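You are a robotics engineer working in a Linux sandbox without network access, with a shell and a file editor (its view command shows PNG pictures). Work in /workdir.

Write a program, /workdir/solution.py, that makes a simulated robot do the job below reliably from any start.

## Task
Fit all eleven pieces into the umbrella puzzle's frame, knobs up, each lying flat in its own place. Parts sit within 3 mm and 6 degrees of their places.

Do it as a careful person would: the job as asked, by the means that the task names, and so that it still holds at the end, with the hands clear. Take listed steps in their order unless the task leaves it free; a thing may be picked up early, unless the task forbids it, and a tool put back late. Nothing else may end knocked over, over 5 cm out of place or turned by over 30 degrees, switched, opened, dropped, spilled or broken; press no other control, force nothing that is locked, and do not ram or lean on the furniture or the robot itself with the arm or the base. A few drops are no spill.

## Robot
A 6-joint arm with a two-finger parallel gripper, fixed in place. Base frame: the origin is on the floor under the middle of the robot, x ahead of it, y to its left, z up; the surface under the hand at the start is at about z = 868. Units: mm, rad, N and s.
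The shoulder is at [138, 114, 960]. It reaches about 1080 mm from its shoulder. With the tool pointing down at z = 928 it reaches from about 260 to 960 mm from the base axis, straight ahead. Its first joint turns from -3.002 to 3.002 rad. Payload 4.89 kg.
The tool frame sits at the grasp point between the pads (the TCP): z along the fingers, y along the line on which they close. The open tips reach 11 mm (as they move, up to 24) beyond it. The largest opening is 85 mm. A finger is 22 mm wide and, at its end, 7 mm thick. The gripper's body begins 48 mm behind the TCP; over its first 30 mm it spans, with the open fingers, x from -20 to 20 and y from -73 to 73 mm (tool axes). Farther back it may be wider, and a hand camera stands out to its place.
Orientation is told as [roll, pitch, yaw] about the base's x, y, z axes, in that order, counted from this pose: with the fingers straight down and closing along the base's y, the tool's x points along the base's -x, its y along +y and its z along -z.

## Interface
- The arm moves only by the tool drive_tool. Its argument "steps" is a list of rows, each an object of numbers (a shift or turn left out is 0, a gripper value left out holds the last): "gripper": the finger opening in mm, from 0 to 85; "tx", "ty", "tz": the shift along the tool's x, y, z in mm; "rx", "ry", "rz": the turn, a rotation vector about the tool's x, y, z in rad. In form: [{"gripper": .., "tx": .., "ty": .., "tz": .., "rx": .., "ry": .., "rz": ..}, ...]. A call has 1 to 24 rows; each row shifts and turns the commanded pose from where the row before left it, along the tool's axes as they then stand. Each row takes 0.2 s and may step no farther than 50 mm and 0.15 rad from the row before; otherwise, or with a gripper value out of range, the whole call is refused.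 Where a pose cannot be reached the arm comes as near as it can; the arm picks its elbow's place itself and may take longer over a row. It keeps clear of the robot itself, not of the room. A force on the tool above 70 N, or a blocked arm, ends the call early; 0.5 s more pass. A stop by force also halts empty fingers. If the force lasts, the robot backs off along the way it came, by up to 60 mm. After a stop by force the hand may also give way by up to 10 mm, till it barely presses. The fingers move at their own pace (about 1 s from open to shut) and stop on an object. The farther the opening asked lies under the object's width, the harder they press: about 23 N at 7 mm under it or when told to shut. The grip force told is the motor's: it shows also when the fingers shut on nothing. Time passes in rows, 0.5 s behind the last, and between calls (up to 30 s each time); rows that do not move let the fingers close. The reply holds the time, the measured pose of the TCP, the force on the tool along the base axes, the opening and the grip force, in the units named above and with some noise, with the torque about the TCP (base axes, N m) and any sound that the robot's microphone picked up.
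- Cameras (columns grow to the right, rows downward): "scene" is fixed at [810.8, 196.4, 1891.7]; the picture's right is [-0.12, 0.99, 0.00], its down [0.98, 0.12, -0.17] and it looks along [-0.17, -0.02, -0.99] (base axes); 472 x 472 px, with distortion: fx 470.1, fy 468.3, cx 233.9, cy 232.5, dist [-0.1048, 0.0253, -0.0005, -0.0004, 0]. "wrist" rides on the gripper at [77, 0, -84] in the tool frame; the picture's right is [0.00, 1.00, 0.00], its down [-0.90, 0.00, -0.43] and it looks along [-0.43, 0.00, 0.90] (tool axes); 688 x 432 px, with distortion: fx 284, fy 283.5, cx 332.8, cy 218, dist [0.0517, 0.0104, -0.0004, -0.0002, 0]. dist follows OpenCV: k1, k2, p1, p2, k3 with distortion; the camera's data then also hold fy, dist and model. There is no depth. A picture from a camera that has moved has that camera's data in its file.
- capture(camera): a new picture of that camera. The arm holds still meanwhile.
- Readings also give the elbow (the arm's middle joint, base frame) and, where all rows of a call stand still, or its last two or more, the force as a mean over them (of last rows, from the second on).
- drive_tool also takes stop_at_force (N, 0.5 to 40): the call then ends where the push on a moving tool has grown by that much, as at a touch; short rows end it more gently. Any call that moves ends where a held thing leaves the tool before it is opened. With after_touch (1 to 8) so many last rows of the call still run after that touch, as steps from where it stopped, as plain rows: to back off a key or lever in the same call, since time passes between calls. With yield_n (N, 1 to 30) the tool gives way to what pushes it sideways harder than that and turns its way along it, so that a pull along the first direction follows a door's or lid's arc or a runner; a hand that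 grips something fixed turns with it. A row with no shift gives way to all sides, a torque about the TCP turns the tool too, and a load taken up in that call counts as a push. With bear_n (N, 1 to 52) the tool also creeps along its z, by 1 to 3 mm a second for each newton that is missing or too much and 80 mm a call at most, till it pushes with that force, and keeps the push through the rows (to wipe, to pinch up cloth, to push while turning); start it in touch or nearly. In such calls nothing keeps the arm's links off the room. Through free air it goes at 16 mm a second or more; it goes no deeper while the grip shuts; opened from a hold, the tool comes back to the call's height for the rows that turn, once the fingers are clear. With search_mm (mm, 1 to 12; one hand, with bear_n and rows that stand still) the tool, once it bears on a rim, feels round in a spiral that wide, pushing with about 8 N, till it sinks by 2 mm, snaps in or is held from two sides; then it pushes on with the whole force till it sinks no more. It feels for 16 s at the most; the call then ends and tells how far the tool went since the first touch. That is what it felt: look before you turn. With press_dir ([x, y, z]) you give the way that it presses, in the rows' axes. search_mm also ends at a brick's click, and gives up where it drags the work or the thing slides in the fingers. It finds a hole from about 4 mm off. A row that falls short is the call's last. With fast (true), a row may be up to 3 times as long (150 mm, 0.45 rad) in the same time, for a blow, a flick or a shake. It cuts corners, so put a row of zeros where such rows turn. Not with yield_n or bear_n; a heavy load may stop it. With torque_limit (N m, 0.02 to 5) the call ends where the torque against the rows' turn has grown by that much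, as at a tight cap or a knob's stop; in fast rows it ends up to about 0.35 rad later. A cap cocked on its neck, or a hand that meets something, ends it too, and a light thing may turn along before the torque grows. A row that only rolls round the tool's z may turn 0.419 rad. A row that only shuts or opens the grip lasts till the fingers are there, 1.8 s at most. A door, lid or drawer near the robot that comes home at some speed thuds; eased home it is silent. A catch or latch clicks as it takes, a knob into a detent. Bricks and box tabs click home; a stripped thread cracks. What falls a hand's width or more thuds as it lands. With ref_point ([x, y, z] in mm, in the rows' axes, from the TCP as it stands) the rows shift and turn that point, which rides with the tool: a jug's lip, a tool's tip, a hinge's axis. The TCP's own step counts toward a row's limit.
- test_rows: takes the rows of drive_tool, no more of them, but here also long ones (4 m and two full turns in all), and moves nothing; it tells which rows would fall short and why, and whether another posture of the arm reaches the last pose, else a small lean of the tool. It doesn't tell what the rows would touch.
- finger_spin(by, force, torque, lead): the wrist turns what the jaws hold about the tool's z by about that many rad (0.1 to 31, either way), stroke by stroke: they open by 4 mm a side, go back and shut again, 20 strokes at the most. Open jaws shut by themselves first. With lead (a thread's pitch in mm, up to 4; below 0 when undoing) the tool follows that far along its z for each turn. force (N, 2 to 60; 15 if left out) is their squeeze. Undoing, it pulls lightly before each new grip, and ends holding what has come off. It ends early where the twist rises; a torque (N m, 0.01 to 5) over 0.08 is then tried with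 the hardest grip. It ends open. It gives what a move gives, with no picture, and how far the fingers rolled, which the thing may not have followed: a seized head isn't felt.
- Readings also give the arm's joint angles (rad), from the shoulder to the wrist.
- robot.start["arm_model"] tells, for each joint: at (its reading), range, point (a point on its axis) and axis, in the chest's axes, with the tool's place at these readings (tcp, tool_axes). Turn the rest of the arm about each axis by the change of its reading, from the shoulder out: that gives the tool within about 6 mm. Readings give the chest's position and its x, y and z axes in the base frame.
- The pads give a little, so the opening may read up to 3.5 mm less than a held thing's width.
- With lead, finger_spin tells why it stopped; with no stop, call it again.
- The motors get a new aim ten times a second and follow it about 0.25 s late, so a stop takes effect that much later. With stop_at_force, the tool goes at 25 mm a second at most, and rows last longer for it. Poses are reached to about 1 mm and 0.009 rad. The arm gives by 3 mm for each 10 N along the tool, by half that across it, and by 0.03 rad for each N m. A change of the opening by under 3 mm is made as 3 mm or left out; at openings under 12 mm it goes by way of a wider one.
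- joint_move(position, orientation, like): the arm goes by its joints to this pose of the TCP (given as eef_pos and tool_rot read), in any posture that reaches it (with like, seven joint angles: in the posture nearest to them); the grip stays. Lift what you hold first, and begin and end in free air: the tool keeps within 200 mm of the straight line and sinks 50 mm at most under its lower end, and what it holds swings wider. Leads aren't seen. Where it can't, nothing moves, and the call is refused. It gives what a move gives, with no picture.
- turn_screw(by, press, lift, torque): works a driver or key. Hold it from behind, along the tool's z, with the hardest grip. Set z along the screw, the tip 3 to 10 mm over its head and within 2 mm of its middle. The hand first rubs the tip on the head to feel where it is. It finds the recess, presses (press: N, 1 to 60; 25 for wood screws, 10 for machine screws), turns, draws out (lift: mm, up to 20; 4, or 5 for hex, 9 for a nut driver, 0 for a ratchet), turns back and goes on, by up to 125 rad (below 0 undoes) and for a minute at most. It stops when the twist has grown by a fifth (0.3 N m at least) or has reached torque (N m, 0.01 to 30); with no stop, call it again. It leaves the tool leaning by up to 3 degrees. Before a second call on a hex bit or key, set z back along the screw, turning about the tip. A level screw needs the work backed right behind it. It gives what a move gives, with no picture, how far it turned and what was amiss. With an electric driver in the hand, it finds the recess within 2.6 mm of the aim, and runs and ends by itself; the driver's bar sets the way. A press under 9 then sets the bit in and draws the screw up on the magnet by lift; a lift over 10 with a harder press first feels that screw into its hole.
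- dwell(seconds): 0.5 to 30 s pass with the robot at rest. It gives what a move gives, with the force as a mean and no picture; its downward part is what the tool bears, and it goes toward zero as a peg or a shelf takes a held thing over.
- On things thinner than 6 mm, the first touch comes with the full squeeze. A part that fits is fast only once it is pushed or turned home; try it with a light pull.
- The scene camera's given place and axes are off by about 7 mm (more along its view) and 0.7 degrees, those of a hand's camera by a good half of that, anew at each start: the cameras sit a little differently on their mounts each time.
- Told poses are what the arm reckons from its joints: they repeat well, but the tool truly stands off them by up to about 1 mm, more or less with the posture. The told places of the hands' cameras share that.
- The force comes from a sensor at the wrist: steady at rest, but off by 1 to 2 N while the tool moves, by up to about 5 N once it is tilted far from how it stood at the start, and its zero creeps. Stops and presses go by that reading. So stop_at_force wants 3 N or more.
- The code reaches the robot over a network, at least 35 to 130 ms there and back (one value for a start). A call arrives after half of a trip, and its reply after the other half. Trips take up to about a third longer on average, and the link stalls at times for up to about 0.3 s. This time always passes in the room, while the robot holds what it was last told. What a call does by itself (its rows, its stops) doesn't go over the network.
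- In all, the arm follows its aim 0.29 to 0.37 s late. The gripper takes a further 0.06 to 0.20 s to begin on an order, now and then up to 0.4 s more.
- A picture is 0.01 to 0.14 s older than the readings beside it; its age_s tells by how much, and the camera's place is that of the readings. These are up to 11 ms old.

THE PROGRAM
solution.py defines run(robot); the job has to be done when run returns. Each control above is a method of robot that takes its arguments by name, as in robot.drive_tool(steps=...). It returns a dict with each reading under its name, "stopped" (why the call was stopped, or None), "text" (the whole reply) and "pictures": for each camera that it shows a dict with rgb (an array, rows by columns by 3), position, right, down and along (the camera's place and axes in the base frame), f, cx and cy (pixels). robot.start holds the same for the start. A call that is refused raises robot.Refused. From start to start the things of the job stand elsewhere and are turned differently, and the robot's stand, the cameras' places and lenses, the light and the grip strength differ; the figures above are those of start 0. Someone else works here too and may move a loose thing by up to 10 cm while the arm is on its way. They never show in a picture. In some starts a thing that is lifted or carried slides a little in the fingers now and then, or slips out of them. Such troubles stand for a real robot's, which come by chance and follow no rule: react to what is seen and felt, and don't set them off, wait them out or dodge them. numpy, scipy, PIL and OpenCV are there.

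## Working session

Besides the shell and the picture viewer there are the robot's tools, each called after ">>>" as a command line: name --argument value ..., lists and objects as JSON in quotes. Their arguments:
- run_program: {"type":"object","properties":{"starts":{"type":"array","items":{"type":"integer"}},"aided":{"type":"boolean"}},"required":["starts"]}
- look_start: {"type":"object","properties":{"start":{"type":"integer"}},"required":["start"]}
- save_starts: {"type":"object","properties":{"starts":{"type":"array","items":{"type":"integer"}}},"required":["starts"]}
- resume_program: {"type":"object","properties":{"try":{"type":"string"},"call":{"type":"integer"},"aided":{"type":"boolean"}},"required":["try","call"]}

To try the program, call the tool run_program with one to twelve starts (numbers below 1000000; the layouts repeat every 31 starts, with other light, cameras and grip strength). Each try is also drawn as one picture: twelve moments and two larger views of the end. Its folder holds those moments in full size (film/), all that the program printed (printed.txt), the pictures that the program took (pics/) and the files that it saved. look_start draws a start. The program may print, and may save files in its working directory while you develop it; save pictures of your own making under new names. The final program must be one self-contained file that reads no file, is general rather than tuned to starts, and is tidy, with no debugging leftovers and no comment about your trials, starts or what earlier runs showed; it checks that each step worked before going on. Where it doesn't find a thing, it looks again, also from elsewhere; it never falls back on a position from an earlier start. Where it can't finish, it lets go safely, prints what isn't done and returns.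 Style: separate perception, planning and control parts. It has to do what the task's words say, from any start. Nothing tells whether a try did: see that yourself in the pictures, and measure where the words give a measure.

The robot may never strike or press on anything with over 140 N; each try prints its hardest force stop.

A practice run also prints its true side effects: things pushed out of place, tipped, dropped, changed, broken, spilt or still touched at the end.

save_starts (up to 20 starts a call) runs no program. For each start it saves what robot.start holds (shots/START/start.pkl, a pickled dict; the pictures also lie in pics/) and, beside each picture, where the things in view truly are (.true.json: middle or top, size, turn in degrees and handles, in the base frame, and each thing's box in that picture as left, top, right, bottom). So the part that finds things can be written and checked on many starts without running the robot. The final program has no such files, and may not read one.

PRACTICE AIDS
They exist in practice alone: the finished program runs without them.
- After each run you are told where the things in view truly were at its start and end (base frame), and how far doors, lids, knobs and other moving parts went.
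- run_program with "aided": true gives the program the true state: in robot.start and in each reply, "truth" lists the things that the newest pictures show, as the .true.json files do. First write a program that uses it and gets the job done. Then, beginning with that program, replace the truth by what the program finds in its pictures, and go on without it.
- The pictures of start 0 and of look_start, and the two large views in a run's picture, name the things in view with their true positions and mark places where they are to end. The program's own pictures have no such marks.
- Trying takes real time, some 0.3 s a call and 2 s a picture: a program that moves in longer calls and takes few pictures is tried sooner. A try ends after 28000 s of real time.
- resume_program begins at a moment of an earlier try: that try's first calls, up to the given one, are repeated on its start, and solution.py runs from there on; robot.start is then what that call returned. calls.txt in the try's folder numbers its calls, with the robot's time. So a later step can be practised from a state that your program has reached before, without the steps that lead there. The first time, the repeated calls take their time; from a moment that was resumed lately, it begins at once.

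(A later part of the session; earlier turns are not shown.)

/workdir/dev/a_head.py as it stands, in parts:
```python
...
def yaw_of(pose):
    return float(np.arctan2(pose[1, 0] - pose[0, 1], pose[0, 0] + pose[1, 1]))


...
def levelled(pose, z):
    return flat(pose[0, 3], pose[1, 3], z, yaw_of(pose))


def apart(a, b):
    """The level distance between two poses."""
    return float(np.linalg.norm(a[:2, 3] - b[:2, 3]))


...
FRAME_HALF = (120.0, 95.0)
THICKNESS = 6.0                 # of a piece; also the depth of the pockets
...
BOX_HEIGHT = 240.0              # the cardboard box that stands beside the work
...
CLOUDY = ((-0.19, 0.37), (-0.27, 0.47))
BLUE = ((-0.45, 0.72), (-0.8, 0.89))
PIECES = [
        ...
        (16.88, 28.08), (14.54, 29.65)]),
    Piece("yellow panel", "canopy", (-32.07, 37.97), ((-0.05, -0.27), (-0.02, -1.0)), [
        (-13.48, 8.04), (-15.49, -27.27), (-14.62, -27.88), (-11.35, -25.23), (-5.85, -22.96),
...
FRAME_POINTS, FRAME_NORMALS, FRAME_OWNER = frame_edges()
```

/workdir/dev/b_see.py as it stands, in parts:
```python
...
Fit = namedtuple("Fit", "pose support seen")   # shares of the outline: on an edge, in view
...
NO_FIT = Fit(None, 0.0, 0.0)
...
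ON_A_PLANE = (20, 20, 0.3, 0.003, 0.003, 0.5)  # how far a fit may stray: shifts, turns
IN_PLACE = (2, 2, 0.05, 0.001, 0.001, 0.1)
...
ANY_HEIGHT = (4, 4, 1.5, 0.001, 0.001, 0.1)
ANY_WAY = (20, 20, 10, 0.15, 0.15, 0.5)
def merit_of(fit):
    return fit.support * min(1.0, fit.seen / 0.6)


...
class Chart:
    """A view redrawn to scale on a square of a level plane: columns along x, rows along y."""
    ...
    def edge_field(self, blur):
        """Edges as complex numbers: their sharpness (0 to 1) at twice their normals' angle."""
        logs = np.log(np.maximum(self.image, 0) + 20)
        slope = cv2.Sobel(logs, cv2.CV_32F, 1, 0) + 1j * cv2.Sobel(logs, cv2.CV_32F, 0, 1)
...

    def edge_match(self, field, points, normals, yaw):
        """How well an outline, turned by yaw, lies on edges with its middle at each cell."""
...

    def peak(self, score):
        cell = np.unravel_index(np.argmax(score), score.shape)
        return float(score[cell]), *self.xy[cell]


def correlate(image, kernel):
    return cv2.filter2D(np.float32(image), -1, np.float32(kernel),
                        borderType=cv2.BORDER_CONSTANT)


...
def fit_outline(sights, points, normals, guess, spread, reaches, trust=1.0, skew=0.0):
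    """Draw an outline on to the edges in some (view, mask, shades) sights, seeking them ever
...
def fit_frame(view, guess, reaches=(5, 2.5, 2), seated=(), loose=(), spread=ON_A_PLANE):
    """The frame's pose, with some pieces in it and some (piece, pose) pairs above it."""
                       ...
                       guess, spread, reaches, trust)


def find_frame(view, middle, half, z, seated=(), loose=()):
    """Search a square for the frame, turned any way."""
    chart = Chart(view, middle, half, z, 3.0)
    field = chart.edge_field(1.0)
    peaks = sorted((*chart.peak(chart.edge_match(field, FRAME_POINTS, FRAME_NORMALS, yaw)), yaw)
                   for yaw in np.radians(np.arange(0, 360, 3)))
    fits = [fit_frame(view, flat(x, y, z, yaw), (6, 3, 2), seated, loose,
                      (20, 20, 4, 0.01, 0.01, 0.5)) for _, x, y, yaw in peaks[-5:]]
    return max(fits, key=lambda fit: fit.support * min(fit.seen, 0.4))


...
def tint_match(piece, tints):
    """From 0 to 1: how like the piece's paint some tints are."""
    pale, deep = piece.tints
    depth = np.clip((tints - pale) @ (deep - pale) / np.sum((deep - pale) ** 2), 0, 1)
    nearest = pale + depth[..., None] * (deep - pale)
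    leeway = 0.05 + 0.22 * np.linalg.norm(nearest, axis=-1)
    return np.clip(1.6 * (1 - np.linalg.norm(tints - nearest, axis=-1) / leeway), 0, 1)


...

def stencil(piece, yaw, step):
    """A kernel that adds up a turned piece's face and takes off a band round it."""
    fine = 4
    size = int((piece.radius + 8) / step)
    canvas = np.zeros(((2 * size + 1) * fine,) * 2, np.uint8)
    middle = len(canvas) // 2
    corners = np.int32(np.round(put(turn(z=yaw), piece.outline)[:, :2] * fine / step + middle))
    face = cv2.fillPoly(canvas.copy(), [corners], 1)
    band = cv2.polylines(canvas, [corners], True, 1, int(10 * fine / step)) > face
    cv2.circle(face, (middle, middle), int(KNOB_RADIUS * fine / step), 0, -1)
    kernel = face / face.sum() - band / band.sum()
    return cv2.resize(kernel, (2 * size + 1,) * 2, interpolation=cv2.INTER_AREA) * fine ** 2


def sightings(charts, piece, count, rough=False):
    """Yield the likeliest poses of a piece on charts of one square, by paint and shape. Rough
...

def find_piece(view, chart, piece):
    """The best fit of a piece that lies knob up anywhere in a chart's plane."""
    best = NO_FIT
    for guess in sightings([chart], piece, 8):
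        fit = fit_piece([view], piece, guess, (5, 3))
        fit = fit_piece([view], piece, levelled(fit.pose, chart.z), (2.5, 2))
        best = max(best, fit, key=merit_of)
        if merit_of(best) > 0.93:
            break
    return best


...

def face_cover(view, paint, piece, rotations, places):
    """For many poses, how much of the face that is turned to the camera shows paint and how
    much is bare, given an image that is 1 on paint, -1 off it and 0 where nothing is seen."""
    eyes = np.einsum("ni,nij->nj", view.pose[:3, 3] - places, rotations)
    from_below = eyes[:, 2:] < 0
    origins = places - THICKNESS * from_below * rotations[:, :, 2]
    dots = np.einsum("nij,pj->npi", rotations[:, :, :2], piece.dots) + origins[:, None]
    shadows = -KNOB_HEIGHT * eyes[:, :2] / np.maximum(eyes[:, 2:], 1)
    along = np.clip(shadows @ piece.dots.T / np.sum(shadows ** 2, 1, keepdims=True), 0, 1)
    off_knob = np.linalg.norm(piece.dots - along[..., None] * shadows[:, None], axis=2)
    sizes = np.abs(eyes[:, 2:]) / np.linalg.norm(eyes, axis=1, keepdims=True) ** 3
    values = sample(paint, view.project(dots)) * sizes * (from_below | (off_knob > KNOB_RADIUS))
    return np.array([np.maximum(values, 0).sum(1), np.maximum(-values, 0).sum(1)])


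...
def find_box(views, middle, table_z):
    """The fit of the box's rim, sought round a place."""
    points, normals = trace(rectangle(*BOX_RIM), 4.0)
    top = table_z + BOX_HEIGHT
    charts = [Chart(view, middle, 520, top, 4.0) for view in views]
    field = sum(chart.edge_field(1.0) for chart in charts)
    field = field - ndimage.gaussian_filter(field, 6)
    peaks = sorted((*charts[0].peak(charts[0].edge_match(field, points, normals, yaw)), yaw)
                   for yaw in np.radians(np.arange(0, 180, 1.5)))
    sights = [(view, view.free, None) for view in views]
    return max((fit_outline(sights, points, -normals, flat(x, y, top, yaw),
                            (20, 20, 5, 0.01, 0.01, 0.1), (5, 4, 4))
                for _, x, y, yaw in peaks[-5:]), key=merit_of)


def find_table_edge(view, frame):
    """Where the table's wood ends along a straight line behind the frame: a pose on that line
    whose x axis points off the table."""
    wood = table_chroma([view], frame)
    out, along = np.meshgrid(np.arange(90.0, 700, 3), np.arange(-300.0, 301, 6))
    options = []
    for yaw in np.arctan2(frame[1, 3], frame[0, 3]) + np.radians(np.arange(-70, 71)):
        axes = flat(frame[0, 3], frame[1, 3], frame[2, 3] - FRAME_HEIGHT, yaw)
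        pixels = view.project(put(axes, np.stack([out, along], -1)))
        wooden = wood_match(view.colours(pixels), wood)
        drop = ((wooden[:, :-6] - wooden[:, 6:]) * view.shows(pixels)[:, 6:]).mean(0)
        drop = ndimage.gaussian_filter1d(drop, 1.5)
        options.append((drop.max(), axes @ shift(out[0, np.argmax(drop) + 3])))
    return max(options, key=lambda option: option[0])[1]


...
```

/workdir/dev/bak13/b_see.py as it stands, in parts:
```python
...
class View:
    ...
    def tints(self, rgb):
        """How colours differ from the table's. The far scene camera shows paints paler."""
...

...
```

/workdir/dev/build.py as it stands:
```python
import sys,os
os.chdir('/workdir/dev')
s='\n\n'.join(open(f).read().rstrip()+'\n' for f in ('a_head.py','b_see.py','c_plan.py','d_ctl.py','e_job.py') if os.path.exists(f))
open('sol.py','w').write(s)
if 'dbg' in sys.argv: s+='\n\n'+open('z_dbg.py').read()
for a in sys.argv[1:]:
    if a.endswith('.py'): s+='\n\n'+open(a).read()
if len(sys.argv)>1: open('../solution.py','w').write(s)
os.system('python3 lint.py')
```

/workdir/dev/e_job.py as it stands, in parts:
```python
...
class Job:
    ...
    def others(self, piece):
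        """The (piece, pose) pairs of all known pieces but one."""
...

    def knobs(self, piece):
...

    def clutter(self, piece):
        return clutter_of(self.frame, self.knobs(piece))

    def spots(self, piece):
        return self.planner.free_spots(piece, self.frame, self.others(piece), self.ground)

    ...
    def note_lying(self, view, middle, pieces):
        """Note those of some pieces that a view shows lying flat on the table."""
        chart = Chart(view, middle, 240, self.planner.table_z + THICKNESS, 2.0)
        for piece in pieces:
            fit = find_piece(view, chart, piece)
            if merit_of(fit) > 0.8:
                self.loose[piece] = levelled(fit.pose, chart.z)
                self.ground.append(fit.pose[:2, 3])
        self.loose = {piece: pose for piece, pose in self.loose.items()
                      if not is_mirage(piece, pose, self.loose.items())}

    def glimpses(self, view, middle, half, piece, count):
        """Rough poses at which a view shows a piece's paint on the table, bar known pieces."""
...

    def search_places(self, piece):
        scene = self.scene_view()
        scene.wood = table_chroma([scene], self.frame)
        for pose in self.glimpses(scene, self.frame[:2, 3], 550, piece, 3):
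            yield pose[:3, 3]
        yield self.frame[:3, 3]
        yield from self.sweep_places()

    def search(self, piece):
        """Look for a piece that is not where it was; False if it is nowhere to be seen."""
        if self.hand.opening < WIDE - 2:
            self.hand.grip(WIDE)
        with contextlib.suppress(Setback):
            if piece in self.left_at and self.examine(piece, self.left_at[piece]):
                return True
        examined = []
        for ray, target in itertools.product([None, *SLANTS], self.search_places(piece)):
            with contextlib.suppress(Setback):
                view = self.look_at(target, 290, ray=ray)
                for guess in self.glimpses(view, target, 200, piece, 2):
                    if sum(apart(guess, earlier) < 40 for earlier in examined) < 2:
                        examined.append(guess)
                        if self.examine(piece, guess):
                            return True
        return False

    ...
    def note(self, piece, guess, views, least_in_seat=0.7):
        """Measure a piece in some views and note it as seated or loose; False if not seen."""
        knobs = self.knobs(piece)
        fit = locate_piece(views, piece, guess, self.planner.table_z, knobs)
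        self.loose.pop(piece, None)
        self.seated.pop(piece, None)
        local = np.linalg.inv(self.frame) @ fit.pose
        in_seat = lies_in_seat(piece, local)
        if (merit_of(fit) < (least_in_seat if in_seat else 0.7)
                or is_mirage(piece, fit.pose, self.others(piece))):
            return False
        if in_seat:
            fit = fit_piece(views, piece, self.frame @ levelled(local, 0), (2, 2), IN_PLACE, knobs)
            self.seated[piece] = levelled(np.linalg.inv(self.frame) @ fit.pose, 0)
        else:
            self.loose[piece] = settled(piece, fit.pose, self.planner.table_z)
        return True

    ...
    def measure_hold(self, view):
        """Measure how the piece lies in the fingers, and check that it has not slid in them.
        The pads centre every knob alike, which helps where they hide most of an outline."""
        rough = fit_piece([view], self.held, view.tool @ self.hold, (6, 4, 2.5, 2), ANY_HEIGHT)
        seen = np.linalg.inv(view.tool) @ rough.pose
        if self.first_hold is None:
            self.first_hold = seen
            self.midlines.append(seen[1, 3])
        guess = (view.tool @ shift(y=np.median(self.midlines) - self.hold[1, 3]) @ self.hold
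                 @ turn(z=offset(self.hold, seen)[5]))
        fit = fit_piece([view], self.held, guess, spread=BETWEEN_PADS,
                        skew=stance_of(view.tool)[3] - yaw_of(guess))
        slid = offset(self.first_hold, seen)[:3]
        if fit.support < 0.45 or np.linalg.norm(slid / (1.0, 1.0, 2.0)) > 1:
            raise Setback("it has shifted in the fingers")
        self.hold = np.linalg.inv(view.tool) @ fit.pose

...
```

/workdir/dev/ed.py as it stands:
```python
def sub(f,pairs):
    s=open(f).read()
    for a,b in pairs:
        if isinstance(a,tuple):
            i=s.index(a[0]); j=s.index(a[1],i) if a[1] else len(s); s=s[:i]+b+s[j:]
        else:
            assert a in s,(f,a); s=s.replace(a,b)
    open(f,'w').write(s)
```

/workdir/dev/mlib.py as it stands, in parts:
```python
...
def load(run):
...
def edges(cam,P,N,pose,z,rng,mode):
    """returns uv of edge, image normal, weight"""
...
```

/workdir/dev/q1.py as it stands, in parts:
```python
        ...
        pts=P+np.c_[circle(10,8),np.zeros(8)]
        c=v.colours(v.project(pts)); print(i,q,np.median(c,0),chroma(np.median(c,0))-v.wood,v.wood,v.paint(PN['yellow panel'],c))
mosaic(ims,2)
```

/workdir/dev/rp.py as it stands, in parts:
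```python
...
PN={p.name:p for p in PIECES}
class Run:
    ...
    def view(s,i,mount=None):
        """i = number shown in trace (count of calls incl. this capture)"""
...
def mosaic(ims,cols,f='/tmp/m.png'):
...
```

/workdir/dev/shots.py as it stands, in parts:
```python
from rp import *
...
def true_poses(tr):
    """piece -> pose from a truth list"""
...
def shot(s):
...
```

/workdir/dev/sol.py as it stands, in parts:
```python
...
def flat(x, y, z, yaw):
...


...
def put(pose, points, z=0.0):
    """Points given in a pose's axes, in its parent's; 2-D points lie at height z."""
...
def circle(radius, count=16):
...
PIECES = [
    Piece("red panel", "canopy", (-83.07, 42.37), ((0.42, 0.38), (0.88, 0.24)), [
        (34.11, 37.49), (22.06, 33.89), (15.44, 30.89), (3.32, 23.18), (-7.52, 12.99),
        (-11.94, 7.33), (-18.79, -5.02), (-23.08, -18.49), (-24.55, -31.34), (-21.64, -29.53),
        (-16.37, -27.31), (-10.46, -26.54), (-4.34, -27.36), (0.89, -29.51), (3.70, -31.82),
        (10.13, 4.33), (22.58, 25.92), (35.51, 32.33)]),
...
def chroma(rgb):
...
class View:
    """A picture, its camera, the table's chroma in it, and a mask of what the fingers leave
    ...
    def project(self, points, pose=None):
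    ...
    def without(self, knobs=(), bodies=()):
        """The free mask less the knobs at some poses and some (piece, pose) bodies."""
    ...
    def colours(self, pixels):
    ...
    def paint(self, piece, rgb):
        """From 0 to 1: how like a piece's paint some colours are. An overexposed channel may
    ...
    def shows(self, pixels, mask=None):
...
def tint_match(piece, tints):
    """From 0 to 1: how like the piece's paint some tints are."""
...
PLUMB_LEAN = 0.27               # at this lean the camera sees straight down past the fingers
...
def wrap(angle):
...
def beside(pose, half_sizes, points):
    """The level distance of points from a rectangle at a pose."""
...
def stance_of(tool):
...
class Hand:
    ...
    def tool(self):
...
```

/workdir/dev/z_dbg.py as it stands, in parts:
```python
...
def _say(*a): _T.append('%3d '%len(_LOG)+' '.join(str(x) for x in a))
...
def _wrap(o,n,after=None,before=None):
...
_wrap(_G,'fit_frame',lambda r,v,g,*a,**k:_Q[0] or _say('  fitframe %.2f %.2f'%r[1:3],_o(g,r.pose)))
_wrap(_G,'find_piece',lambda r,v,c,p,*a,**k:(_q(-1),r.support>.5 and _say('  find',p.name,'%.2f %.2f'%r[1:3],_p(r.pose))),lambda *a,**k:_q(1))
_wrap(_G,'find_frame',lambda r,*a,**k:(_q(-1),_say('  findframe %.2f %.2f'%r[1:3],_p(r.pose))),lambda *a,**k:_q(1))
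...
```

View /tmp/m.png

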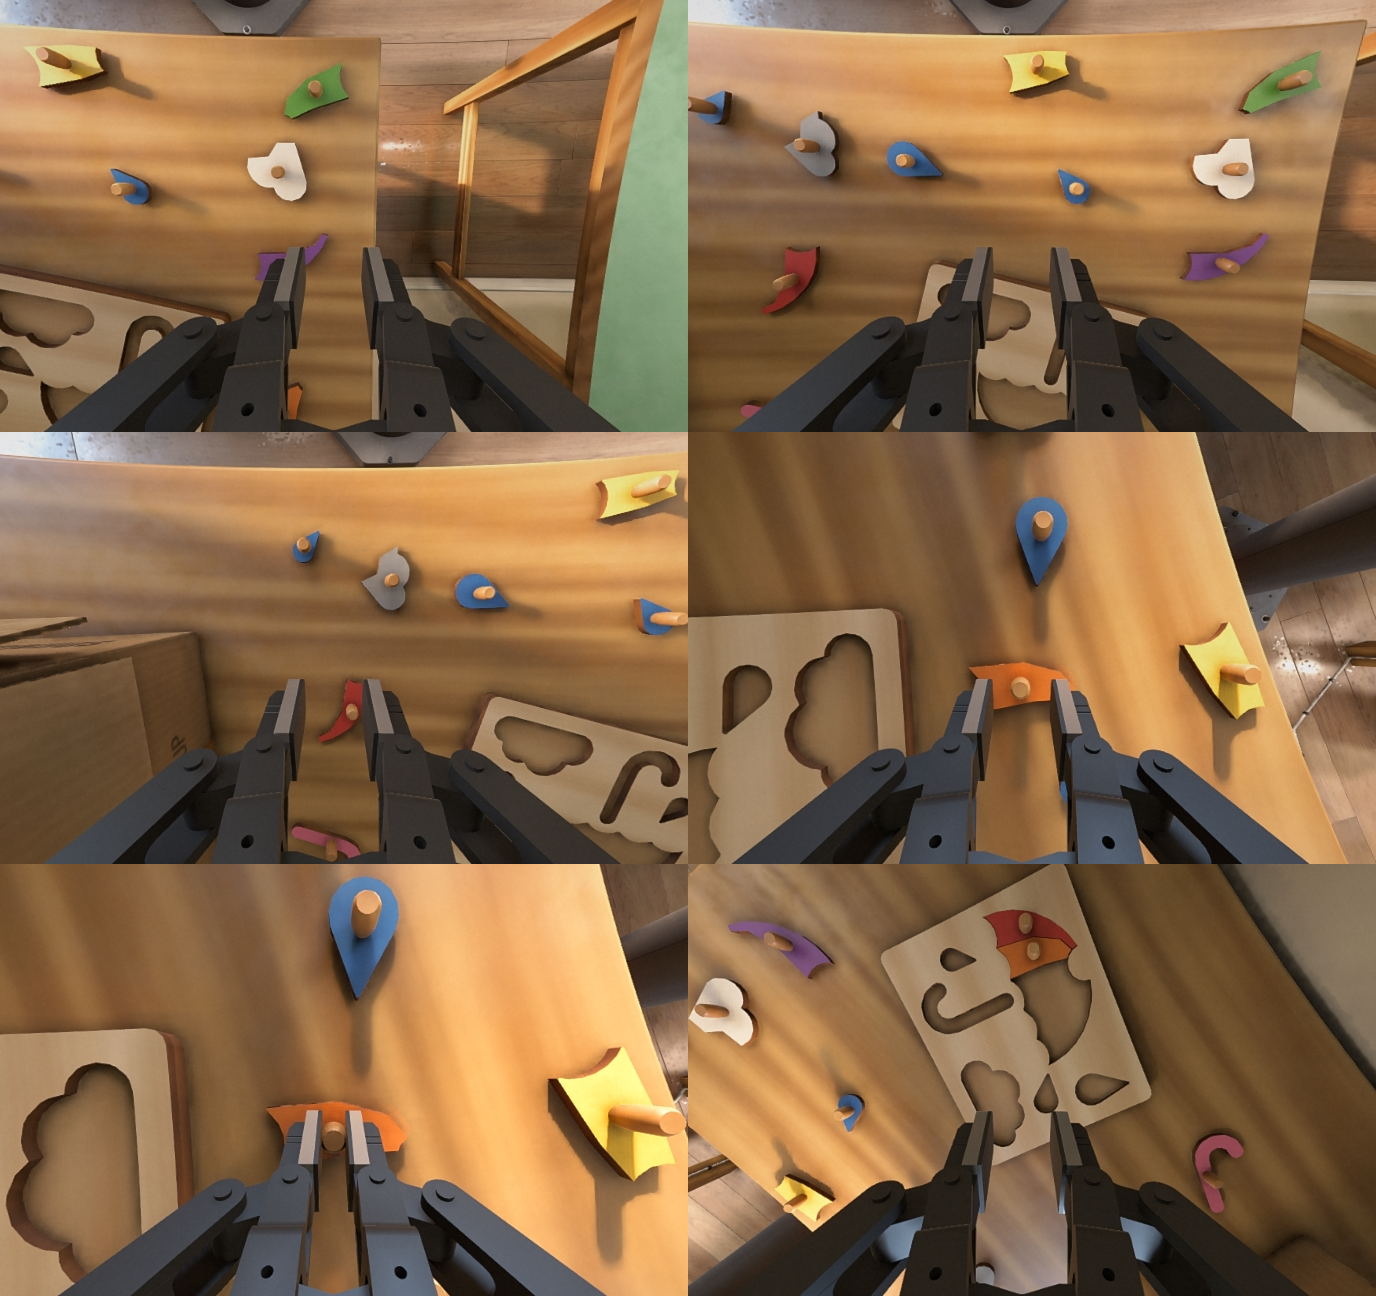

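```bash
cd /workdir/dev && cat col_make.py col.py; cat > q2.py <<'E'
from rp import *
R=Run(26,2029)
p=PN['yellow panel']
v=R.view(23)
print(v.rgb[55:95:5,320:380:6].tolist())
for i in (23,69,72,97):
    v=R.view(i)
    P=flat(602.7,59,880.1,np.radians(9))
    c=v.colours(v.project(put(P,p.border)))
    print(i,np.percentile(c,(10,50,90),axis=0),np.percentile(chroma(c)-v.wood,(10,50,90),axis=0),(v.paint(p,c)>0.2).mean())
print([t for t in v.truth if 'canopy' in str(t)][:1])
E
python3 q2.py
```

```text
from shots import *
import sys,os
from multiprocessing import Pool
def one(d):
    n,s=int(d.split('/')[-1][:3]),int(d.split('start')[-1])
    if os.path.exists(d+'/col.pkl'): return
    R=Run(n,s); out=[]
    for i in R.wrist:
        v=R.view(i)
        if v.wood is None or not v.truth: continue
        if any(t.get('tilt',0)>3 for t in v.truth if 'piece' in t['name']): continue
        tp=true_poses(v.truth); mask=v.without(list(tp.values()))
        mask=cv2.erode(mask,np.ones((3,3)))
        held=v.st['held']
        for p,P in tp.items():
            m=mask
            if held and held!=p.name: m=mask&v.without(bodies=[(PN[held],v.tool@v.st['hold'])])
            px=v.project(put(P,p.border)); ok=v.shows(px,m)
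            dist=np.linalg.norm(P[:3,3]-v.pose[:3,3])
            if ok.mean()<.3 or dist>400: continue
            out.append((s,i,p.name,dist,np.median(v.colours(px)[ok],0),v.wood))
    pickle.dump(out,open(d+'/col.pkl','wb'))
if __name__=='__main__':
    cv2.setNumThreads(1)
    Pool(4).map(one,[d for n in sys.argv[1:] for d in glob.glob('/workdir/runs/%03d_*'%int(n))])
from shots import *
D=[r for f in glob.glob('/workdir/runs/*/col.pkl') for r in pickle.load(open(f,'rb'))]
im=np.full((1000,1000,3),255,np.uint8); xy=lambda t:(int(500+t[0]*400),int(520-t[1]*400))
cv2.line(im,xy((-1.2,0)),xy((1.2,0)),(0,0,0)); cv2.line(im,xy((0,-1.2)),xy((0,1.2)),(0,0,0))
class V: tool=1
paint_match=View.paint
for p in PIECES:
    d=[r for r in D if r[2]==p.name]; C=np.array([r[4] for r in d]); V.wood=np.array([r[5] for r in d]); T=chroma(C)-V.wood
    m=paint_match(V(),p,C) if 'paint_match' in globals() else tint_match(p,T)
    print('%-16s'%p.name,len(d),'<.2: %d <.6: %d'%((m<.2).sum(),(m<.6).sum()),'clipped',(C.max(1)>248).sum(),[(d[k][0],d[k][1],int(d[k][3]),*C[k].astype(int).tolist()) for k in np.argsort(m)[:3]])
    for t,c in zip(T,C): cv2.circle(im,xy(t),3 if c.max()>248 else 1,(c*220/c.max()*(.6 if 'cloud' in p.name else 1)).astype(int).tolist(),1)
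    cv2.line(im,xy(p.tints[0]),xy(p.tints[1]),(0,0,0),2)
print({r[0]:r[5].round(2).tolist() for r in D}.values().__repr__().replace('0000000','')[:0])
Image.fromarray(im).save('/tmp/m.png')
[[[240, 218, 133], [235, 218, 132], [232, 219, 132], [230, 217, 123], [228, 208, 117], [212, 156, 84], [231, 209, 101], [229, 215, 112], [231, 217, 116], [230, 214, 110]], [[240, 222, 143], [230, 221, 132], [232, 222, 134], [230, 214, 116], [222, 181, 119], [220, 153, 88], [220, 187, 94], [232, 215, 111], [230, 215, 113], [230, 212, 108]], [[179, 121, 60], [232, 223, 132], [231, 219, 125], [232, 209, 104], [228, 170, 99], [225, 163, 101], [234, 193, 96], [232, 206, 96], [230, 211, 104], [230, 213, 106]], [[195, 128, 65], [233, 223, 131], [232, 219, 124], [232, 205, 98], [208, 139, 59], [130, 74, 26], [151, 111, 34], [173, 130, 40], [181, 133, 36], [230, 191, 75]], [[208, 137, 68], [235, 220, 127], [233, 219, 123], [233, 208, 103], [231, 188, 72], [181, 130, 32], [156, 114, 31], [168, 127, 38], [176, 133, 41], [197, 154, 61]], [[217, 147, 75], [235, 219, 125], [233, 219, 125], [231, 214, 114], [233, 208, 99], [233, 196, 78], [232, 191, 72], [180, 137, 52], [54, 28, 0], [74, 51, 33]], [[214, 142, 71], [233, 221, 128], [235, 224, 130], [232, 220, 123], [238, 222, 126], [115, 88, 23], [56, 30, 0], [72, 49, 32], [83, 59, 37], [94, 67, 43]], [[204, 139, 64], [233, 219, 141], [83, 53, 9], [62, 34, 11], [74, 46, 26], [74, 48, 28], [81, 55, 33], [92, 64, 38], [107, 71, 39], [174, 125, 76]]]
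23 [[195.64 149.72  45.3 ]
 [231.76 215.58 116.2 ]
 [233.52 222.16 131.42]] [[-0.25 -0.55]
 [-0.22 -0.1 ]
 [-0.03 -0.01]] 0.20689655172413793
69 [[161.45 120.58  43.86]
 [224.15 179.15  95.91]
 [235.88 222.61 128.57]] [[-0.24 -0.52]
 [-0.08 -0.07]
 [ 0.01 -0.01]] 0.21551724137931033
72 [[179.05 135.29  48.98]
 [254.33 197.09 116.08]
 [254.99 249.14 143.65]] [[-0.27 -0.5 ]
 [-0.05 -0.02]
 [ 0.    0.04]] 0.3706896551724138
97 [[163.51 122.96  39.27]
 [223.75 208.07 112.28]
 [226.71 215.46 128.53]] [[-0.25 -0.54]
 [-0.22 -0.09]
 [-0.02 -0.  ]] 0.21551724137931033
[{'name': 'canopy piece', 'centre': [964.0, 92.0, 889.0], 'size': [37.0, 63.0, 25.0], 'yaw': -105.0, 'tilt': 0, 'foot_top_z': [877.0, 902.0]}]
```

```bash
cd /workdir/dev && cat shots.py; ls ../shots | wc -l; ls ../shots/2029 ../shots/2029/pics; nproc; ls ../runs | sed 's/_start.*//' | uniq -c | tr '\n' ' '; df -h /workdir | tail -1
```

```text
from rp import *
W=pickle.load(open('worlds.pkl','rb'))
SZ=[np.ptp(p.outline,axis=0) for p in PIECES]
def true_poses(tr):
    """piece -> pose from a truth list"""
    out={};k=0
    for t in tr:
        if 'piece' not in t['name']: continue
        while k<11 and np.abs(SZ[k]-t['size'][:2]).max()>1.6: k+=1
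        if k>10: break
        p=PIECES[k]; k+=1; c=(p.outline.min(0)+p.outline.max(0))/2
        out[p]=flat(*t['centre'][:2],t['foot_top_z'][0]+6,np.radians(t['yaw']))@shift(*-c)
    return out
def shot(s):
    st=pickle.load(open(f'/workdir/shots/{s}/start.pkl','rb'))
    j=json.load(open(glob.glob(f'/workdir/shots/{s}/**/*scene*.true.json',recursive=True)[0]))
    if isinstance(j,dict): j=j.get('things',j)
    return st,true_poses(j)
140
../shots/2029:
pics
start.pkl

../shots/2029/pics:
000_scene.json
000_scene.png
000_scene.true.json
000_wrist.json
000_wrist.png
000_wrist.true.json
2
      1 003       3 004       1 005       1 006       1 007       1 008       1 009       1 010       3 011       1 012       4 013      12 014       4 015       4 016      12 017       3 018      12 024       1 025      12 026 /dev/vda        252G  6.9G   75G   9% /
```

```bash
cd /workdir/dev && cat > q3.py <<'E'
from shots import *
import os
rows=[]
for s in sorted(map(int,os.listdir('../shots'))):
    st,tp=shot(s); v=View(st['pictures']['scene']); rgb=st['pictures']['scene']['rgb']
    # brightness of wood round each piece
    L=[]
    for p,P in tp.items():
        c=v.colours(v.project(put(P,circle(p.radius+8,24),-6))); L.append(np.median(c,0))
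    L=np.array(L); rows.append((s,L[:,1].max()/L[:,1].min(),L[:,0].max(),np.percentile(rgb[...,0],99.9),rgb))
rows.sort(key=lambda r:-r[2]/r[3]*r[1]**.5)
for r in rows[:20]: print(r[0],r[0]%31,np.round(r[1:4],2))
ims=[]
for r in rows[:12]:
    im=np.ascontiguousarray(r[4][60:400,40:440]); cv2.putText(im,str(r[0]),(5,20),0,.7,(255,255,0),2); ims.append(im)
mosaic(ims,4)
E
python3 q3.py
```

```text
16 16 [  2.41 212.05 255.  ]
2029 14 [  2.17 222.19 255.  ]
2070 24 [  1.62 253.33 255.  ]
2071 25 [  2.58 200.88 255.  ]
2025 10 [  1.83 233.9  255.  ]
22 22 [  2.06 214.16 249.  ]
2004 20 [  1.51 253.77 255.  ]
26 26 [  2.1  214.85 255.  ]
2023 8 [  1.55 247.49 255.  ]
2060 14 [  1.53 243.57 255.  ]
28 28 [  1.43 251.18 255.  ]
2043 28 [  2.23 199.05 255.  ]
2 2 [  1.56 237.94 255.  ]
2006 22 [  1.36 254.11 255.  ]
2026 11 [  1.44 245.64 255.  ]
2051 5 [  1.84 202.41 238.  ]
2073 27 [  1.37 249.66 255.  ]
3 3 [  1.52 235.63 255.  ]
37 6 [  1.4  245.54 255.  ]
2085 8 [  1.34 250.51 255.  ]
```

View /tmp/m.png

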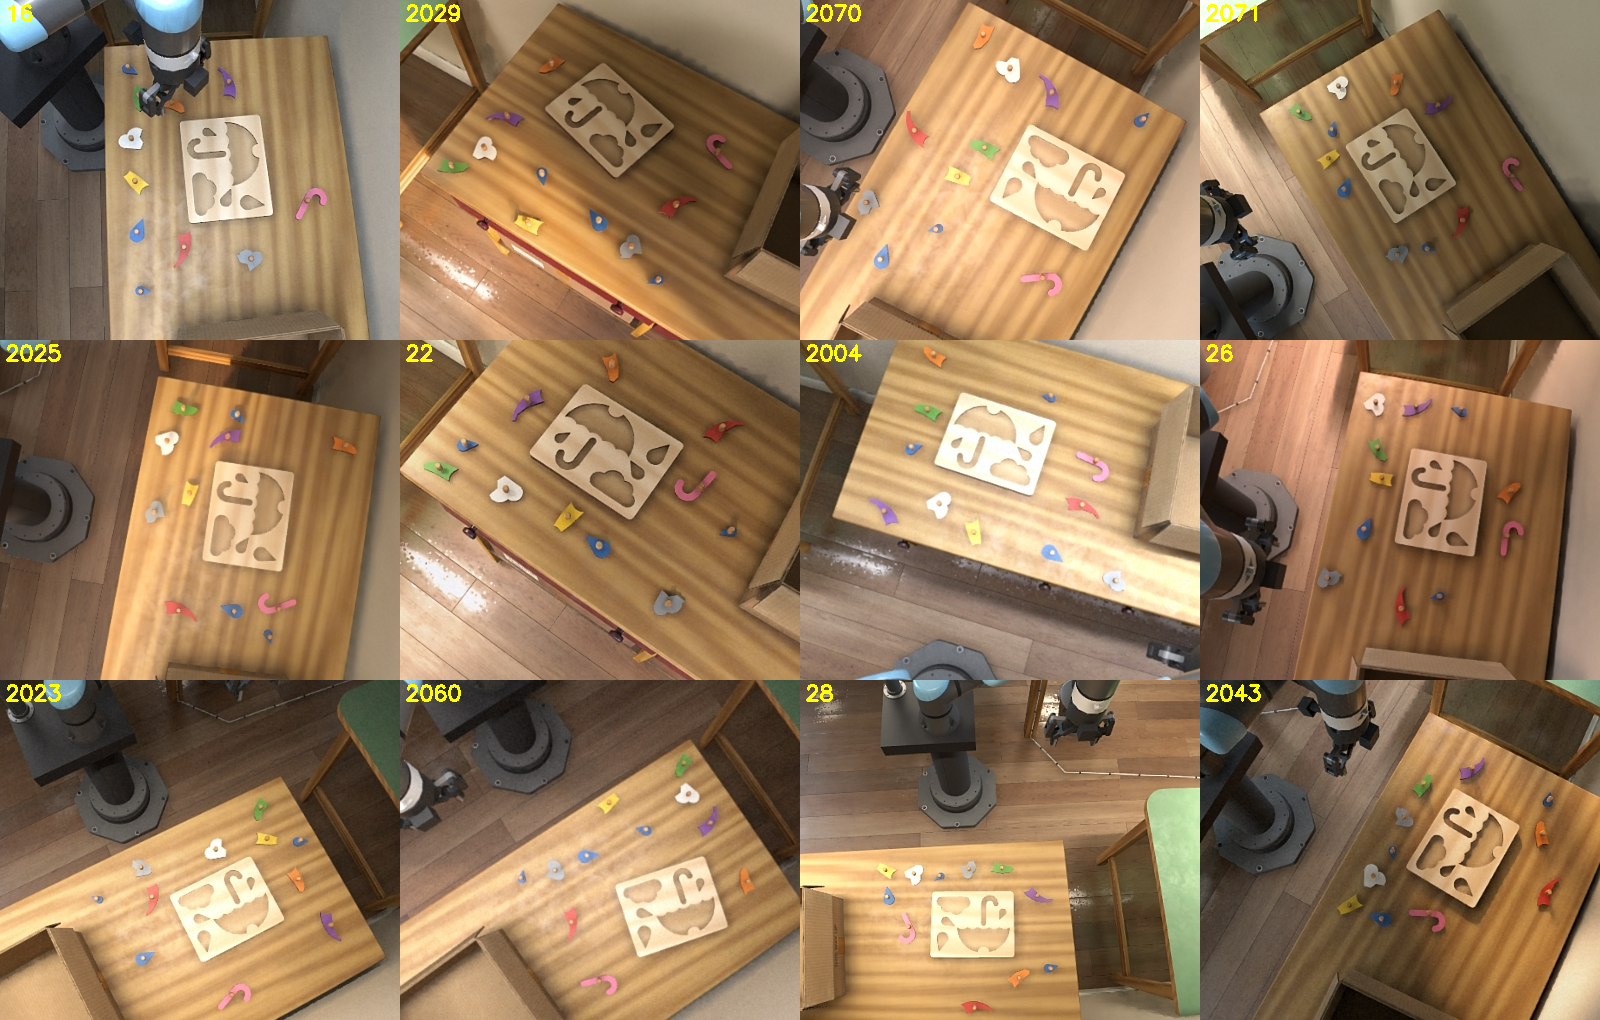

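```bash
cd /workdir/dev && mkdir -p bak26 && cp [a-e]_*.py bak26/ && cp sol.py old26.py && cat > q4.py <<'E'
from shots import *
import sys,os
from multiprocessing import Pool
def one(d):
    n,s=int(d.split('/')[-1][:3]),int(d.split('start')[-1])
    if os.path.exists(d+'/pix.pkl'): return
    R=Run(n,s); out=[]
    for i in R.wrist[:140]:
        v=R.view(i)
        if v.wood is None or not v.truth: continue
        if any(t.get('tilt',0)>3 for t in v.truth if 'piece' in t['name']): continue
        tp=true_poses(v.truth); mask=v.without(list(tp.values()))
        mask=cv2.erode(mask,np.ones((3,3)))
        held=v.st['held']; top=np.percentile(cv2.blur(v.image,(5,5)).max(2),[99,99.7,99.9,100])
        for p,P in tp.items():
            m=mask
            if held and held!=p.name: m=mask&v.without(bodies=[(PN[held],v.tool@v.st['hold'])])
            px=v.project(put(P,p.border)); ok=v.shows(px,m)
            dist=np.linalg.norm(P[:3,3]-v.pose[:3,3])
            if ok.mean()<.3 or dist>400: continue
            out.append((s,i,p.name,dist,np.float16(v.colours(px)[ok][::2]),v.wood,top))
    pickle.dump(out,open(d+'/pix.pkl','wb'))
if __name__=='__main__':
    cv2.setNumThreads(1)
    Pool(2).map(one,[d for n in sys.argv[1:] for d in glob.glob('/workdir/runs/%03d_*'%int(n))])
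E
time python3 q4.py 17 25 26; cat > q5.py <<'E'
from shots import *
D=[r for f in glob.glob('/workdir/runs/*/pix.pkl') for r in pickle.load(open(f,'rb'))]
def old(p,rgb,wood,top):
    gains = ((1, 1, 1), (1.15, 1, 1), (1.3, 1, 1), (1.6, 1.25, 1))
    return tint_match(p,np.array([chroma(np.where(rgb > 248, rgb * g, rgb)) - wood for g in gains])).max(0)
def new(p,rgb,wood,top):
    gains = ((1, 1, 1), (1.15, 1, 1), (1.3, 1, 1), (1.4,1.15,1), (1.7, 1.3, 1),(2.2,1.6,1))
    return tint_match(p,np.array([chroma(np.where(rgb[...,:1] > .93*top[2], rgb * g, rgb)) - wood for g in gains])).max(0)
for p in PIECES:
    d=[r for r in D if r[2]==p.name]
    for f in (old,new):
        m=np.array([(f(p,np.float32(r[4]),r[5],r[6])>.2).mean() for r in d])
        print('%-16s'%p.name,len(d),'<.25: %d <.7: %d'%((m<.25).sum(),(m<.7).sum()),[(d[k][0],d[k][1],int(d[k][3]),*np.median(d[k][4],0).astype(int).tolist(),int(d[k][6][2])) for k in np.argsort(m)[:3]] if f is new else '')
E
python3 q5.py
```

```text
red panel        1288 <.25: 0 <.7: 15 
red panel        1288 <.25: 0 <.7: 15 [(2071, 58, 177, 139, 77, 79, 200), (332, 27, 381, 182, 80, 59, 245), (645, 23, 389, 227, 100, 82, 254)]
orange panel     1424 <.25: 0 <.7: 2 
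orange panel     1424 <.25: 0 <.7: 1 [(2029, 236, 251, 149, 83, 56, 192), (2029, 157, 377, 138, 74, 35, 233), (332, 287, 386, 206, 118, 66, 254)]
yellow panel     1356 <.25: 32 <.7: 46 
yellow panel     1356 <.25: 1 <.7: 6 [(739, 48, 313, 224, 209, 137, 238), (2029, 312, 278, 253, 238, 150, 254), (2029, 226, 293, 246, 235, 160, 249)]
green panel      1317 <.25: 2 <.7: 6 
green panel      1317 <.25: 2 <.7: 6 [(2029, 224, 314, 134, 152, 114, 233), (2029, 212, 307, 133, 168, 127, 233), (2026, 268, 387, 99, 141, 78, 231)]
purple panel     1351 <.25: 0 <.7: 4 
purple panel     1351 <.25: 0 <.7: 4 [(332, 23, 366, 111, 74, 110, 237), (2026, 268, 387, 120, 105, 151, 231), (739, 100, 287, 143, 130, 165, 201)]
handle           1212 <.25: 0 <.7: 0 
handle           1212 <.25: 0 <.7: 0 [(332, 39, 323, 232, 135, 163, 254), (332, 27, 283, 227, 132, 156, 245), (2026, 23, 384, 181, 113, 140, 188)]
white cloud      1178 <.25: 0 <.7: 0 
white cloud      1178 <.25: 0 <.7: 0 [(332, 268, 152, 240, 238, 226, 254), (332, 214, 199, 238, 237, 229, 247), (2032, 228, 160, 137, 125, 104, 182)]
grey cloud       890 <.25: 0 <.7: 1 
grey cloud       890 <.25: 0 <.7: 1 [(2071, 134, 300, 128, 135, 135, 207), (332, 23, 387, 154, 151, 150, 237), (2090, 33, 276, 127, 131, 138, 213)]
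large raindrop   790 <.25: 0 <.7: 6 
large raindrop   790 <.25: 0 <.7: 6 [(2077, 313, 244, 61, 79, 113, 187), (2077, 311, 244, 54, 81, 116, 191), (2077, 309, 245, 72, 86, 122, 202)]
medium raindrop  709 <.25: 0 <.7: 9 
medium raindrop  709 <.25: 0 <.7: 9 [(2026, 143, 331, 100, 97, 99, 236), (2026, 40, 215, 46, 80, 112, 169), (2026, 60, 222, 47, 84, 118, 211)]
small raindrop   589 <.25: 0 <.7: 2 
small raindrop   589 <.25: 0 <.7: 2 [(332, 185, 307, 72, 102, 123, 254), (332, 187, 250, 71, 84, 110, 241), (1021, 206, 187, 36, 65, 104, 174)]
real	0m54.876s
user	1m39.114s
sys	0m2.568s
```

```bash
cd /workdir/dev && PYTHONPATH=. python3 - <<'E'
from ed import sub
sub('a_head.py',[("""    palest and deepest tints (log red/green and log blue/green, less those of the table).\"\"\"""",
"""    tints from palest to deepest (log red/green and log blue/green, less those of the table).\"\"\""""),
("""(-32.07, 37.97), ((-0.05, -0.27), (-0.02, -1.0)), [""","""(-32.07, 37.97), YELLOW, ["""),
("BLUE = (","YELLOW = ((-0.19, 0.0), (-0.2, -0.2), (-0.05, -0.27), (-0.02, -1.0))\nBLUE = (")])
sub('b_see.py',[
(("    def peak(self, score):","def correlate("),'''    def best_poses(self, field, points, normals, degrees):
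        """The few poses, turned by one of some angles, at which an outline lies best on edges."""
        peaks = []
        for yaw in np.radians(degrees):
            score = self.edge_match(field, points, normals, yaw)
            cell = np.unravel_index(np.argmax(score), score.shape)
            peaks.append((score[cell], *self.xy[cell], self.z, yaw))
        return [flat(*peak[1:]) for peak in sorted(peaks)[-5:]]


'''),
(("    field = chart.edge_field(1.0)\n    peaks","    return max(fits, key=lambda fit: fit.support * min"),'''    guesses = chart.best_poses(chart.edge_field(1.0), FRAME_POINTS, FRAME_NORMALS, range(0, 360, 3))
    fits = [fit_frame(view, guess, (6, 3, 2), seated, loose, (20, 20, 4, 0.01, 0.01, 0.5))
            for guess in guesses]
'''),
(("    pale, deep = piece.tints","def stencil("),'''    matches = []
    for pale, deep in zip(piece.tints, piece.tints[1:]):
        depth = np.clip((tints - pale) @ (deep - pale) / np.sum((deep - pale) ** 2), 0, 1)
        nearest = pale + depth[..., None] * (deep - pale)
        leeway = 0.05 + 0.22 * np.linalg.norm(nearest, axis=-1)
        matches.append(1.6 * (1 - np.linalg.norm(tints - nearest, axis=-1) / leeway))
    return np.clip(np.max(matches, 0), 0, 1)


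def fit_piece(views, piece, guess, reaches=(4, 2.5, 2), spread=ON_A_PLANE, knobs=(), skew=0.0,
              any_colour=False):
    """A piece's pose near a guess, with other knobs in the way. There is no support where its
    paint does not show, unless any colour will do, for strong light bleaches it."""
    sights = []
    for view in views:
        mask = view.without([guess, *knobs])
        pixels = view.project(put(guess, piece.border))
        colours = view.colours(pixels)[view.shows(pixels, mask)]
        painted = view.paint(piece, colours) > 0.2
        painted |= any_colour and painted.sum() < 0.7 * len(colours)
        if painted.sum() >= max(3, 0.25 * len(colours)):
            sights.append((view, mask, np.percentile(colours[painted], (10, 50, 90), axis=0)))
    if 2 * len(sights) <= len(views):
        return Fit(guess, 0.0, 0.0)
    return fit_outline(sights, piece.points, piece.normals, guess, spread, reaches, skew=skew)


'''),
(("def find_piece(","def face_cover("),'''def fit_lying(chart, piece, guesses, any_colour=False):
    """The best fit, from some guesses, of a piece that lies knob up in a chart's plane."""
    best, views = NO_FIT, [chart.view]
    for guess in guesses:
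        fit = fit_piece(views, piece, guess, (5, 3), any_colour=any_colour)
        fit = fit_piece(views, piece, levelled(fit.pose, chart.z), (2.5, 2), any_colour=any_colour)
        best = max(best, fit, key=merit_of)
        if merit_of(best) > 0.93:
            break
    return best


def find_by_paint(chart, piece):
    return fit_lying(chart, piece, sightings([chart], piece, 8))


def find_by_shape(chart, piece):
    guesses = chart.best_poses(chart.edge_field(0.7), piece.points, piece.normals, range(0, 360, 6))
    return fit_lying(chart, piece, guesses, any_colour=True)


def locate_piece(views, piece, near, table_z, knobs, any_colour):
    """From several views, the best fit of a piece near a pose: at another height or tilt only
    where that fits clearly better and shows its paint."""
    def guesses():
        yield near
        for height in np.arange(THICKNESS, 32, 5):
            charts = [Chart(view, near[:2, 3], 75, table_z + height, 1.5) for view in views]
            yield from sightings(charts, piece, 3)

    best = NO_FIT
    for guess in guesses():
        fit = fit_piece(views, piece, guess, (5, 3), ANY_WAY, knobs)
        fit = fit_piece(views, piece, fit.pose, (2.5, 2), ANY_WAY, knobs)
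        best = max(best, fit, key=merit_of)
        if merit_of(best) > 0.88:
            break
    plain = fit_piece(views, piece, near, (2.5, 2), IN_PLACE, knobs, any_colour=any_colour)
    return plain if merit_of(plain) > merit_of(best) - 0.07 else best


'''),
(("    peaks = sorted((*charts[0].peak","def find_table_edge"),'''    guesses = charts[0].best_poses(field, points, normals, np.arange(0, 180, 1.5))
    sights = [(view, view.free, None) for view in views]
    fits = [fit_outline(sights, points, -normals, guess, (20, 20, 5, 0.01, 0.01, 0.1), (5, 4, 4))
            for guess in guesses]
    return max(fits, key=merit_of)


'''),
("    top = table_z + BOX_HEIGHT\n    charts = [Chart(view, middle, 520, top, 4.0)","    charts = [Chart(view, middle, 520, table_z + BOX_HEIGHT, 4.0)"),
])
sub('e_job.py',[("find_piece(view, chart, piece)","find_by_paint(chart, piece)"),
("    def search_places(self, piece):",'''    def outlines(self, view, middle, piece):
        """The poses, one at most, at which a view shows a piece's outline beside the frame."""
        chart = Chart(view, middle, 200, self.planner.table_z + THICKNESS, 1.5,
                      view.without(bodies=self.others(piece)))
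        chart.valid &= self.off_frame(put(np.eye(4), chart.xy))
        fit = find_by_shape(chart, piece)
        return [levelled(fit.pose, chart.z)] if merit_of(fit) > 0.8 else []

    def search_places(self, piece):'''),
("                for guess in self.glimpses(view, target, 200, piece, 2):\n","""                for guess in [*self.outlines(view, target, piece),
                              *self.glimpses(view, target, 200, piece, 2)]:
"""),
("    def spots(self, piece):","""    def off_frame(self, points):
        return beside(self.frame, FRAME_HALF, points) > 0

    def spots(self, piece):"""),
("        fit = locate_piece(views, piece, guess, self.planner.table_z, knobs)\n","""        fit = locate_piece(views, piece, guess, self.planner.table_z, knobs,
                           any_colour=self.off_frame(guess[:3, 3]))
"""),
("        rough = fit_piece([view], self.held, view.tool @ self.hold, (6, 4, 2.5, 2), ANY_HEIGHT)\n","""        rough = fit_piece([view], self.held, view.tool @ self.hold, (6, 4, 2.5, 2), ANY_HEIGHT,
                          any_colour=True)
"""),
("skew=stance_of(view.tool)[3] - yaw_of(guess))","skew=stance_of(view.tool)[3] - yaw_of(guess), any_colour=True)"),
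("                        self.knobs(piece))\n        if fit.support < 0.7:","                        self.knobs(piece), any_colour=self.off_frame(pose[:3, 3]))\n        if fit.support < 0.7:"),
])
sub('z_dbg.py',[("_wrap(_G,'find_piece',lambda r,v,c,p,","_wrap(_G,'fit_lying',lambda r,c,p,"),("_say('  find',p.name,","_say('  find',k,p.name,")])
E
python3 build.py; cat > q6.py <<'E'
from shots import *
import sys,time
from multiprocessing import Pool
def one(d):
    n,s=int(d.split('/')[-1][:3]),int(d.split('start')[-1])
    R=Run(n,s); out=[]
    idx=sorted({int(l.split()[0]) for l in R.trace if ' find ' in l})[:8]
    alltp={}
    for i in idx: alltp.update(true_poses(R.view(i).truth))
    for i in idx[::2] if s!=2029 else idx:
        v=R.view(i); tp=alltp; F=v.st['frame']; z=F[2,3]-9
        ray=v.tool[:3,:3]@(-np.sin(PLUMB_LEAN),0,np.cos(PLUMB_LEAN)); mid=v.pose[:3,3]+290*ray
        ch=Chart(v,mid,200,z,1.5); ch.valid&=beside(F,FRAME_HALF,put(np.eye(4),ch.xy))>0
        for p in PIECES:
            P=tp.get(p); vis=P is not None and np.abs(P[:2,3]-mid[:2]).max()<170 and v.shows(v.project(put(P,p.points))).mean()>.95
            t=time.time(); f=find_by_shape(ch,p)
            ok=P is not None and f.pose is not None and apart(f.pose,P)<4 and abs(wrap(yaw_of(f.pose)-yaw_of(P)))<.15
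            on=[q.name for q,Q in tp.items() if f.pose is not None and apart(Q,f.pose)<40]
            out.append((s,i,p.name,vis,ok,round(merit_of(f),2),on,time.time()-t))
    return out
if __name__=='__main__':
    cv2.setNumThreads(1)
    O=sum(Pool(2).map(one,[d for n in sys.argv[1:] for d in glob.glob('/workdir/runs/%03d_*'%int(n))]),[])
    print('time',np.mean([o[-1] for o in O]))
    for p in PIECES:
        o=[x for x in O if x[2]==p.name]
        print(p.name,'vis',sum(x[3] for x in o),'missed',[(x[0],x[1],bool(x[4]),float(x[5])) for x in o if x[3] and not(x[4] and x[5]>.8)],'false',[(x[0],x[1],float(x[5]),x[6]) for x in o if not x[4] and x[5]>.72])
E
time python3 q6.py 25 26
```

```text
lint done 1782
time 0.8917542254581156
red panel vis 6 missed [] false []
orange panel vis 5 missed [] false []
yellow panel vis 5 missed [] false []
green panel vis 10 missed [] false []
purple panel vis 2 missed [] false []
handle vis 4 missed [] false []
white cloud vis 9 missed [] false []
grey cloud vis 9 missed [] false []
large raindrop vis 10 missed [] false [(22, 20, 0.8, ['white cloud']), (2026, 21, 0.74, ['white cloud'])]
medium raindrop vis 10 missed [] false [(2077, 25, 0.81, []), (2020, 21, 0.77, []), (2026, 21, 0.76, [])]
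small raindrop vis 9 missed [] false [(2032, 25, 0.76, []), (2030, 21, 0.84, ['medium raindrop']), (2062, 23, 0.77, ['medium raindrop']), (2077, 25, 0.76, ['large raindrop']), (22, 28, 0.77, ['red panel']), (2029, 21, 0.85, []), (2070, 21, 0.79, []), (2020, 21, 0.88, []), (2020, 35, 0.78, ['medium raindrop'])]
real	3m35.824s
user	6m47.369s
sys	0m0.401s
```

```bash
cd /workdir/dev && sed -i 's/round(merit_of(f),2),on/round(f.support*min(1,f.seen\/.85),2),on/; s/        for p in PIECES:\n            P=tp/XX/' q6.py && python3 - <<'E'
s=open('/workdir/dev/q6.py').read()
s=s.replace("        for p in PIECES:\n            P=tp","        for p in [PIECES[k] for k in (1,2,8,9,10)]:\n            P=tp").replace("idx[::2] if s!=2029 else idx","idx[:4]")
s=s.replace("'missed',","'true',np.sort([x[5] for x in o if x[3] and x[4]])[:8],'missed',")
open('/workdir/dev/q6.py','w').write(s)
E
time python3 q6.py 25 26 | grep -v "vis 0"
```

```text
time 1.0246321568122276
orange panel vis 6 true [0.9  0.95 0.95 0.97 0.98 0.99] missed [] false [(22, 26, 0.74, ['red panel'])]
yellow panel vis 16 true [0.93 0.95 0.95 0.96 0.97 0.97 0.97 0.97] missed [] false []
large raindrop vis 18 true [0.97 0.97 0.98 0.98 0.98 0.98 0.98 0.98] missed [] false [(22, 26, 0.74, []), (2026, 21, 0.74, ['white cloud'])]
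medium raindrop vis 11 true [0.93 0.95 0.95 0.95 0.96 0.96 0.97 0.97] missed [] false [(2077, 23, 0.73, []), (2077, 25, 0.79, [])]
small raindrop vis 14 true [0.65 0.71 0.76 0.84 0.86 0.88 0.88 0.88] missed [(2030, 23, True, 0.71), (22, 26, True, 0.65), (2092, 25, True, 0.76)] false [(2062, 25, 0.74, ['large raindrop']), (2026, 31, 0.79, ['medium raindrop'])]
real	2m23.294s
user	4m31.282s
sys	0m0.365s
```

```bash
cd /workdir/dev && PYTHONPATH=. python3 - <<'E'
from ed import sub
sub('e_job.py',[("if merit_of(fit) > 0.8 else []","if fit.support > 0.85 and fit.seen > 0.75 else []")])
E
cat > x7.py <<'E'
_blind={'yellow panel','orange panel','white cloud'}
_paint=View.paint
View.paint=lambda s,p,rgb:_paint(s,p,rgb)*(p.name not in _blind)
_wrap(Job,'insert',lambda r,s:_blind.discard(s.held.name))
E
python3 build.py dbg x7.py; sed -i 's/^def new.*/def new(p,rgb,wood,top): return old(p,rgb,wood,top)\ndef new2(p,rgb,wood,top):/' q5.py; python3 q5.py | grep yellow
```

```text
lint done 1782
yellow panel     1356 <.25: 1 <.7: 7 
yellow panel     1356 <.25: 1 <.7: 7 [(739, 48, 313, 224, 209, 137, 238), (2029, 226, 293, 246, 235, 160, 249), (2029, 242, 277, 229, 220, 144, 243)]
```

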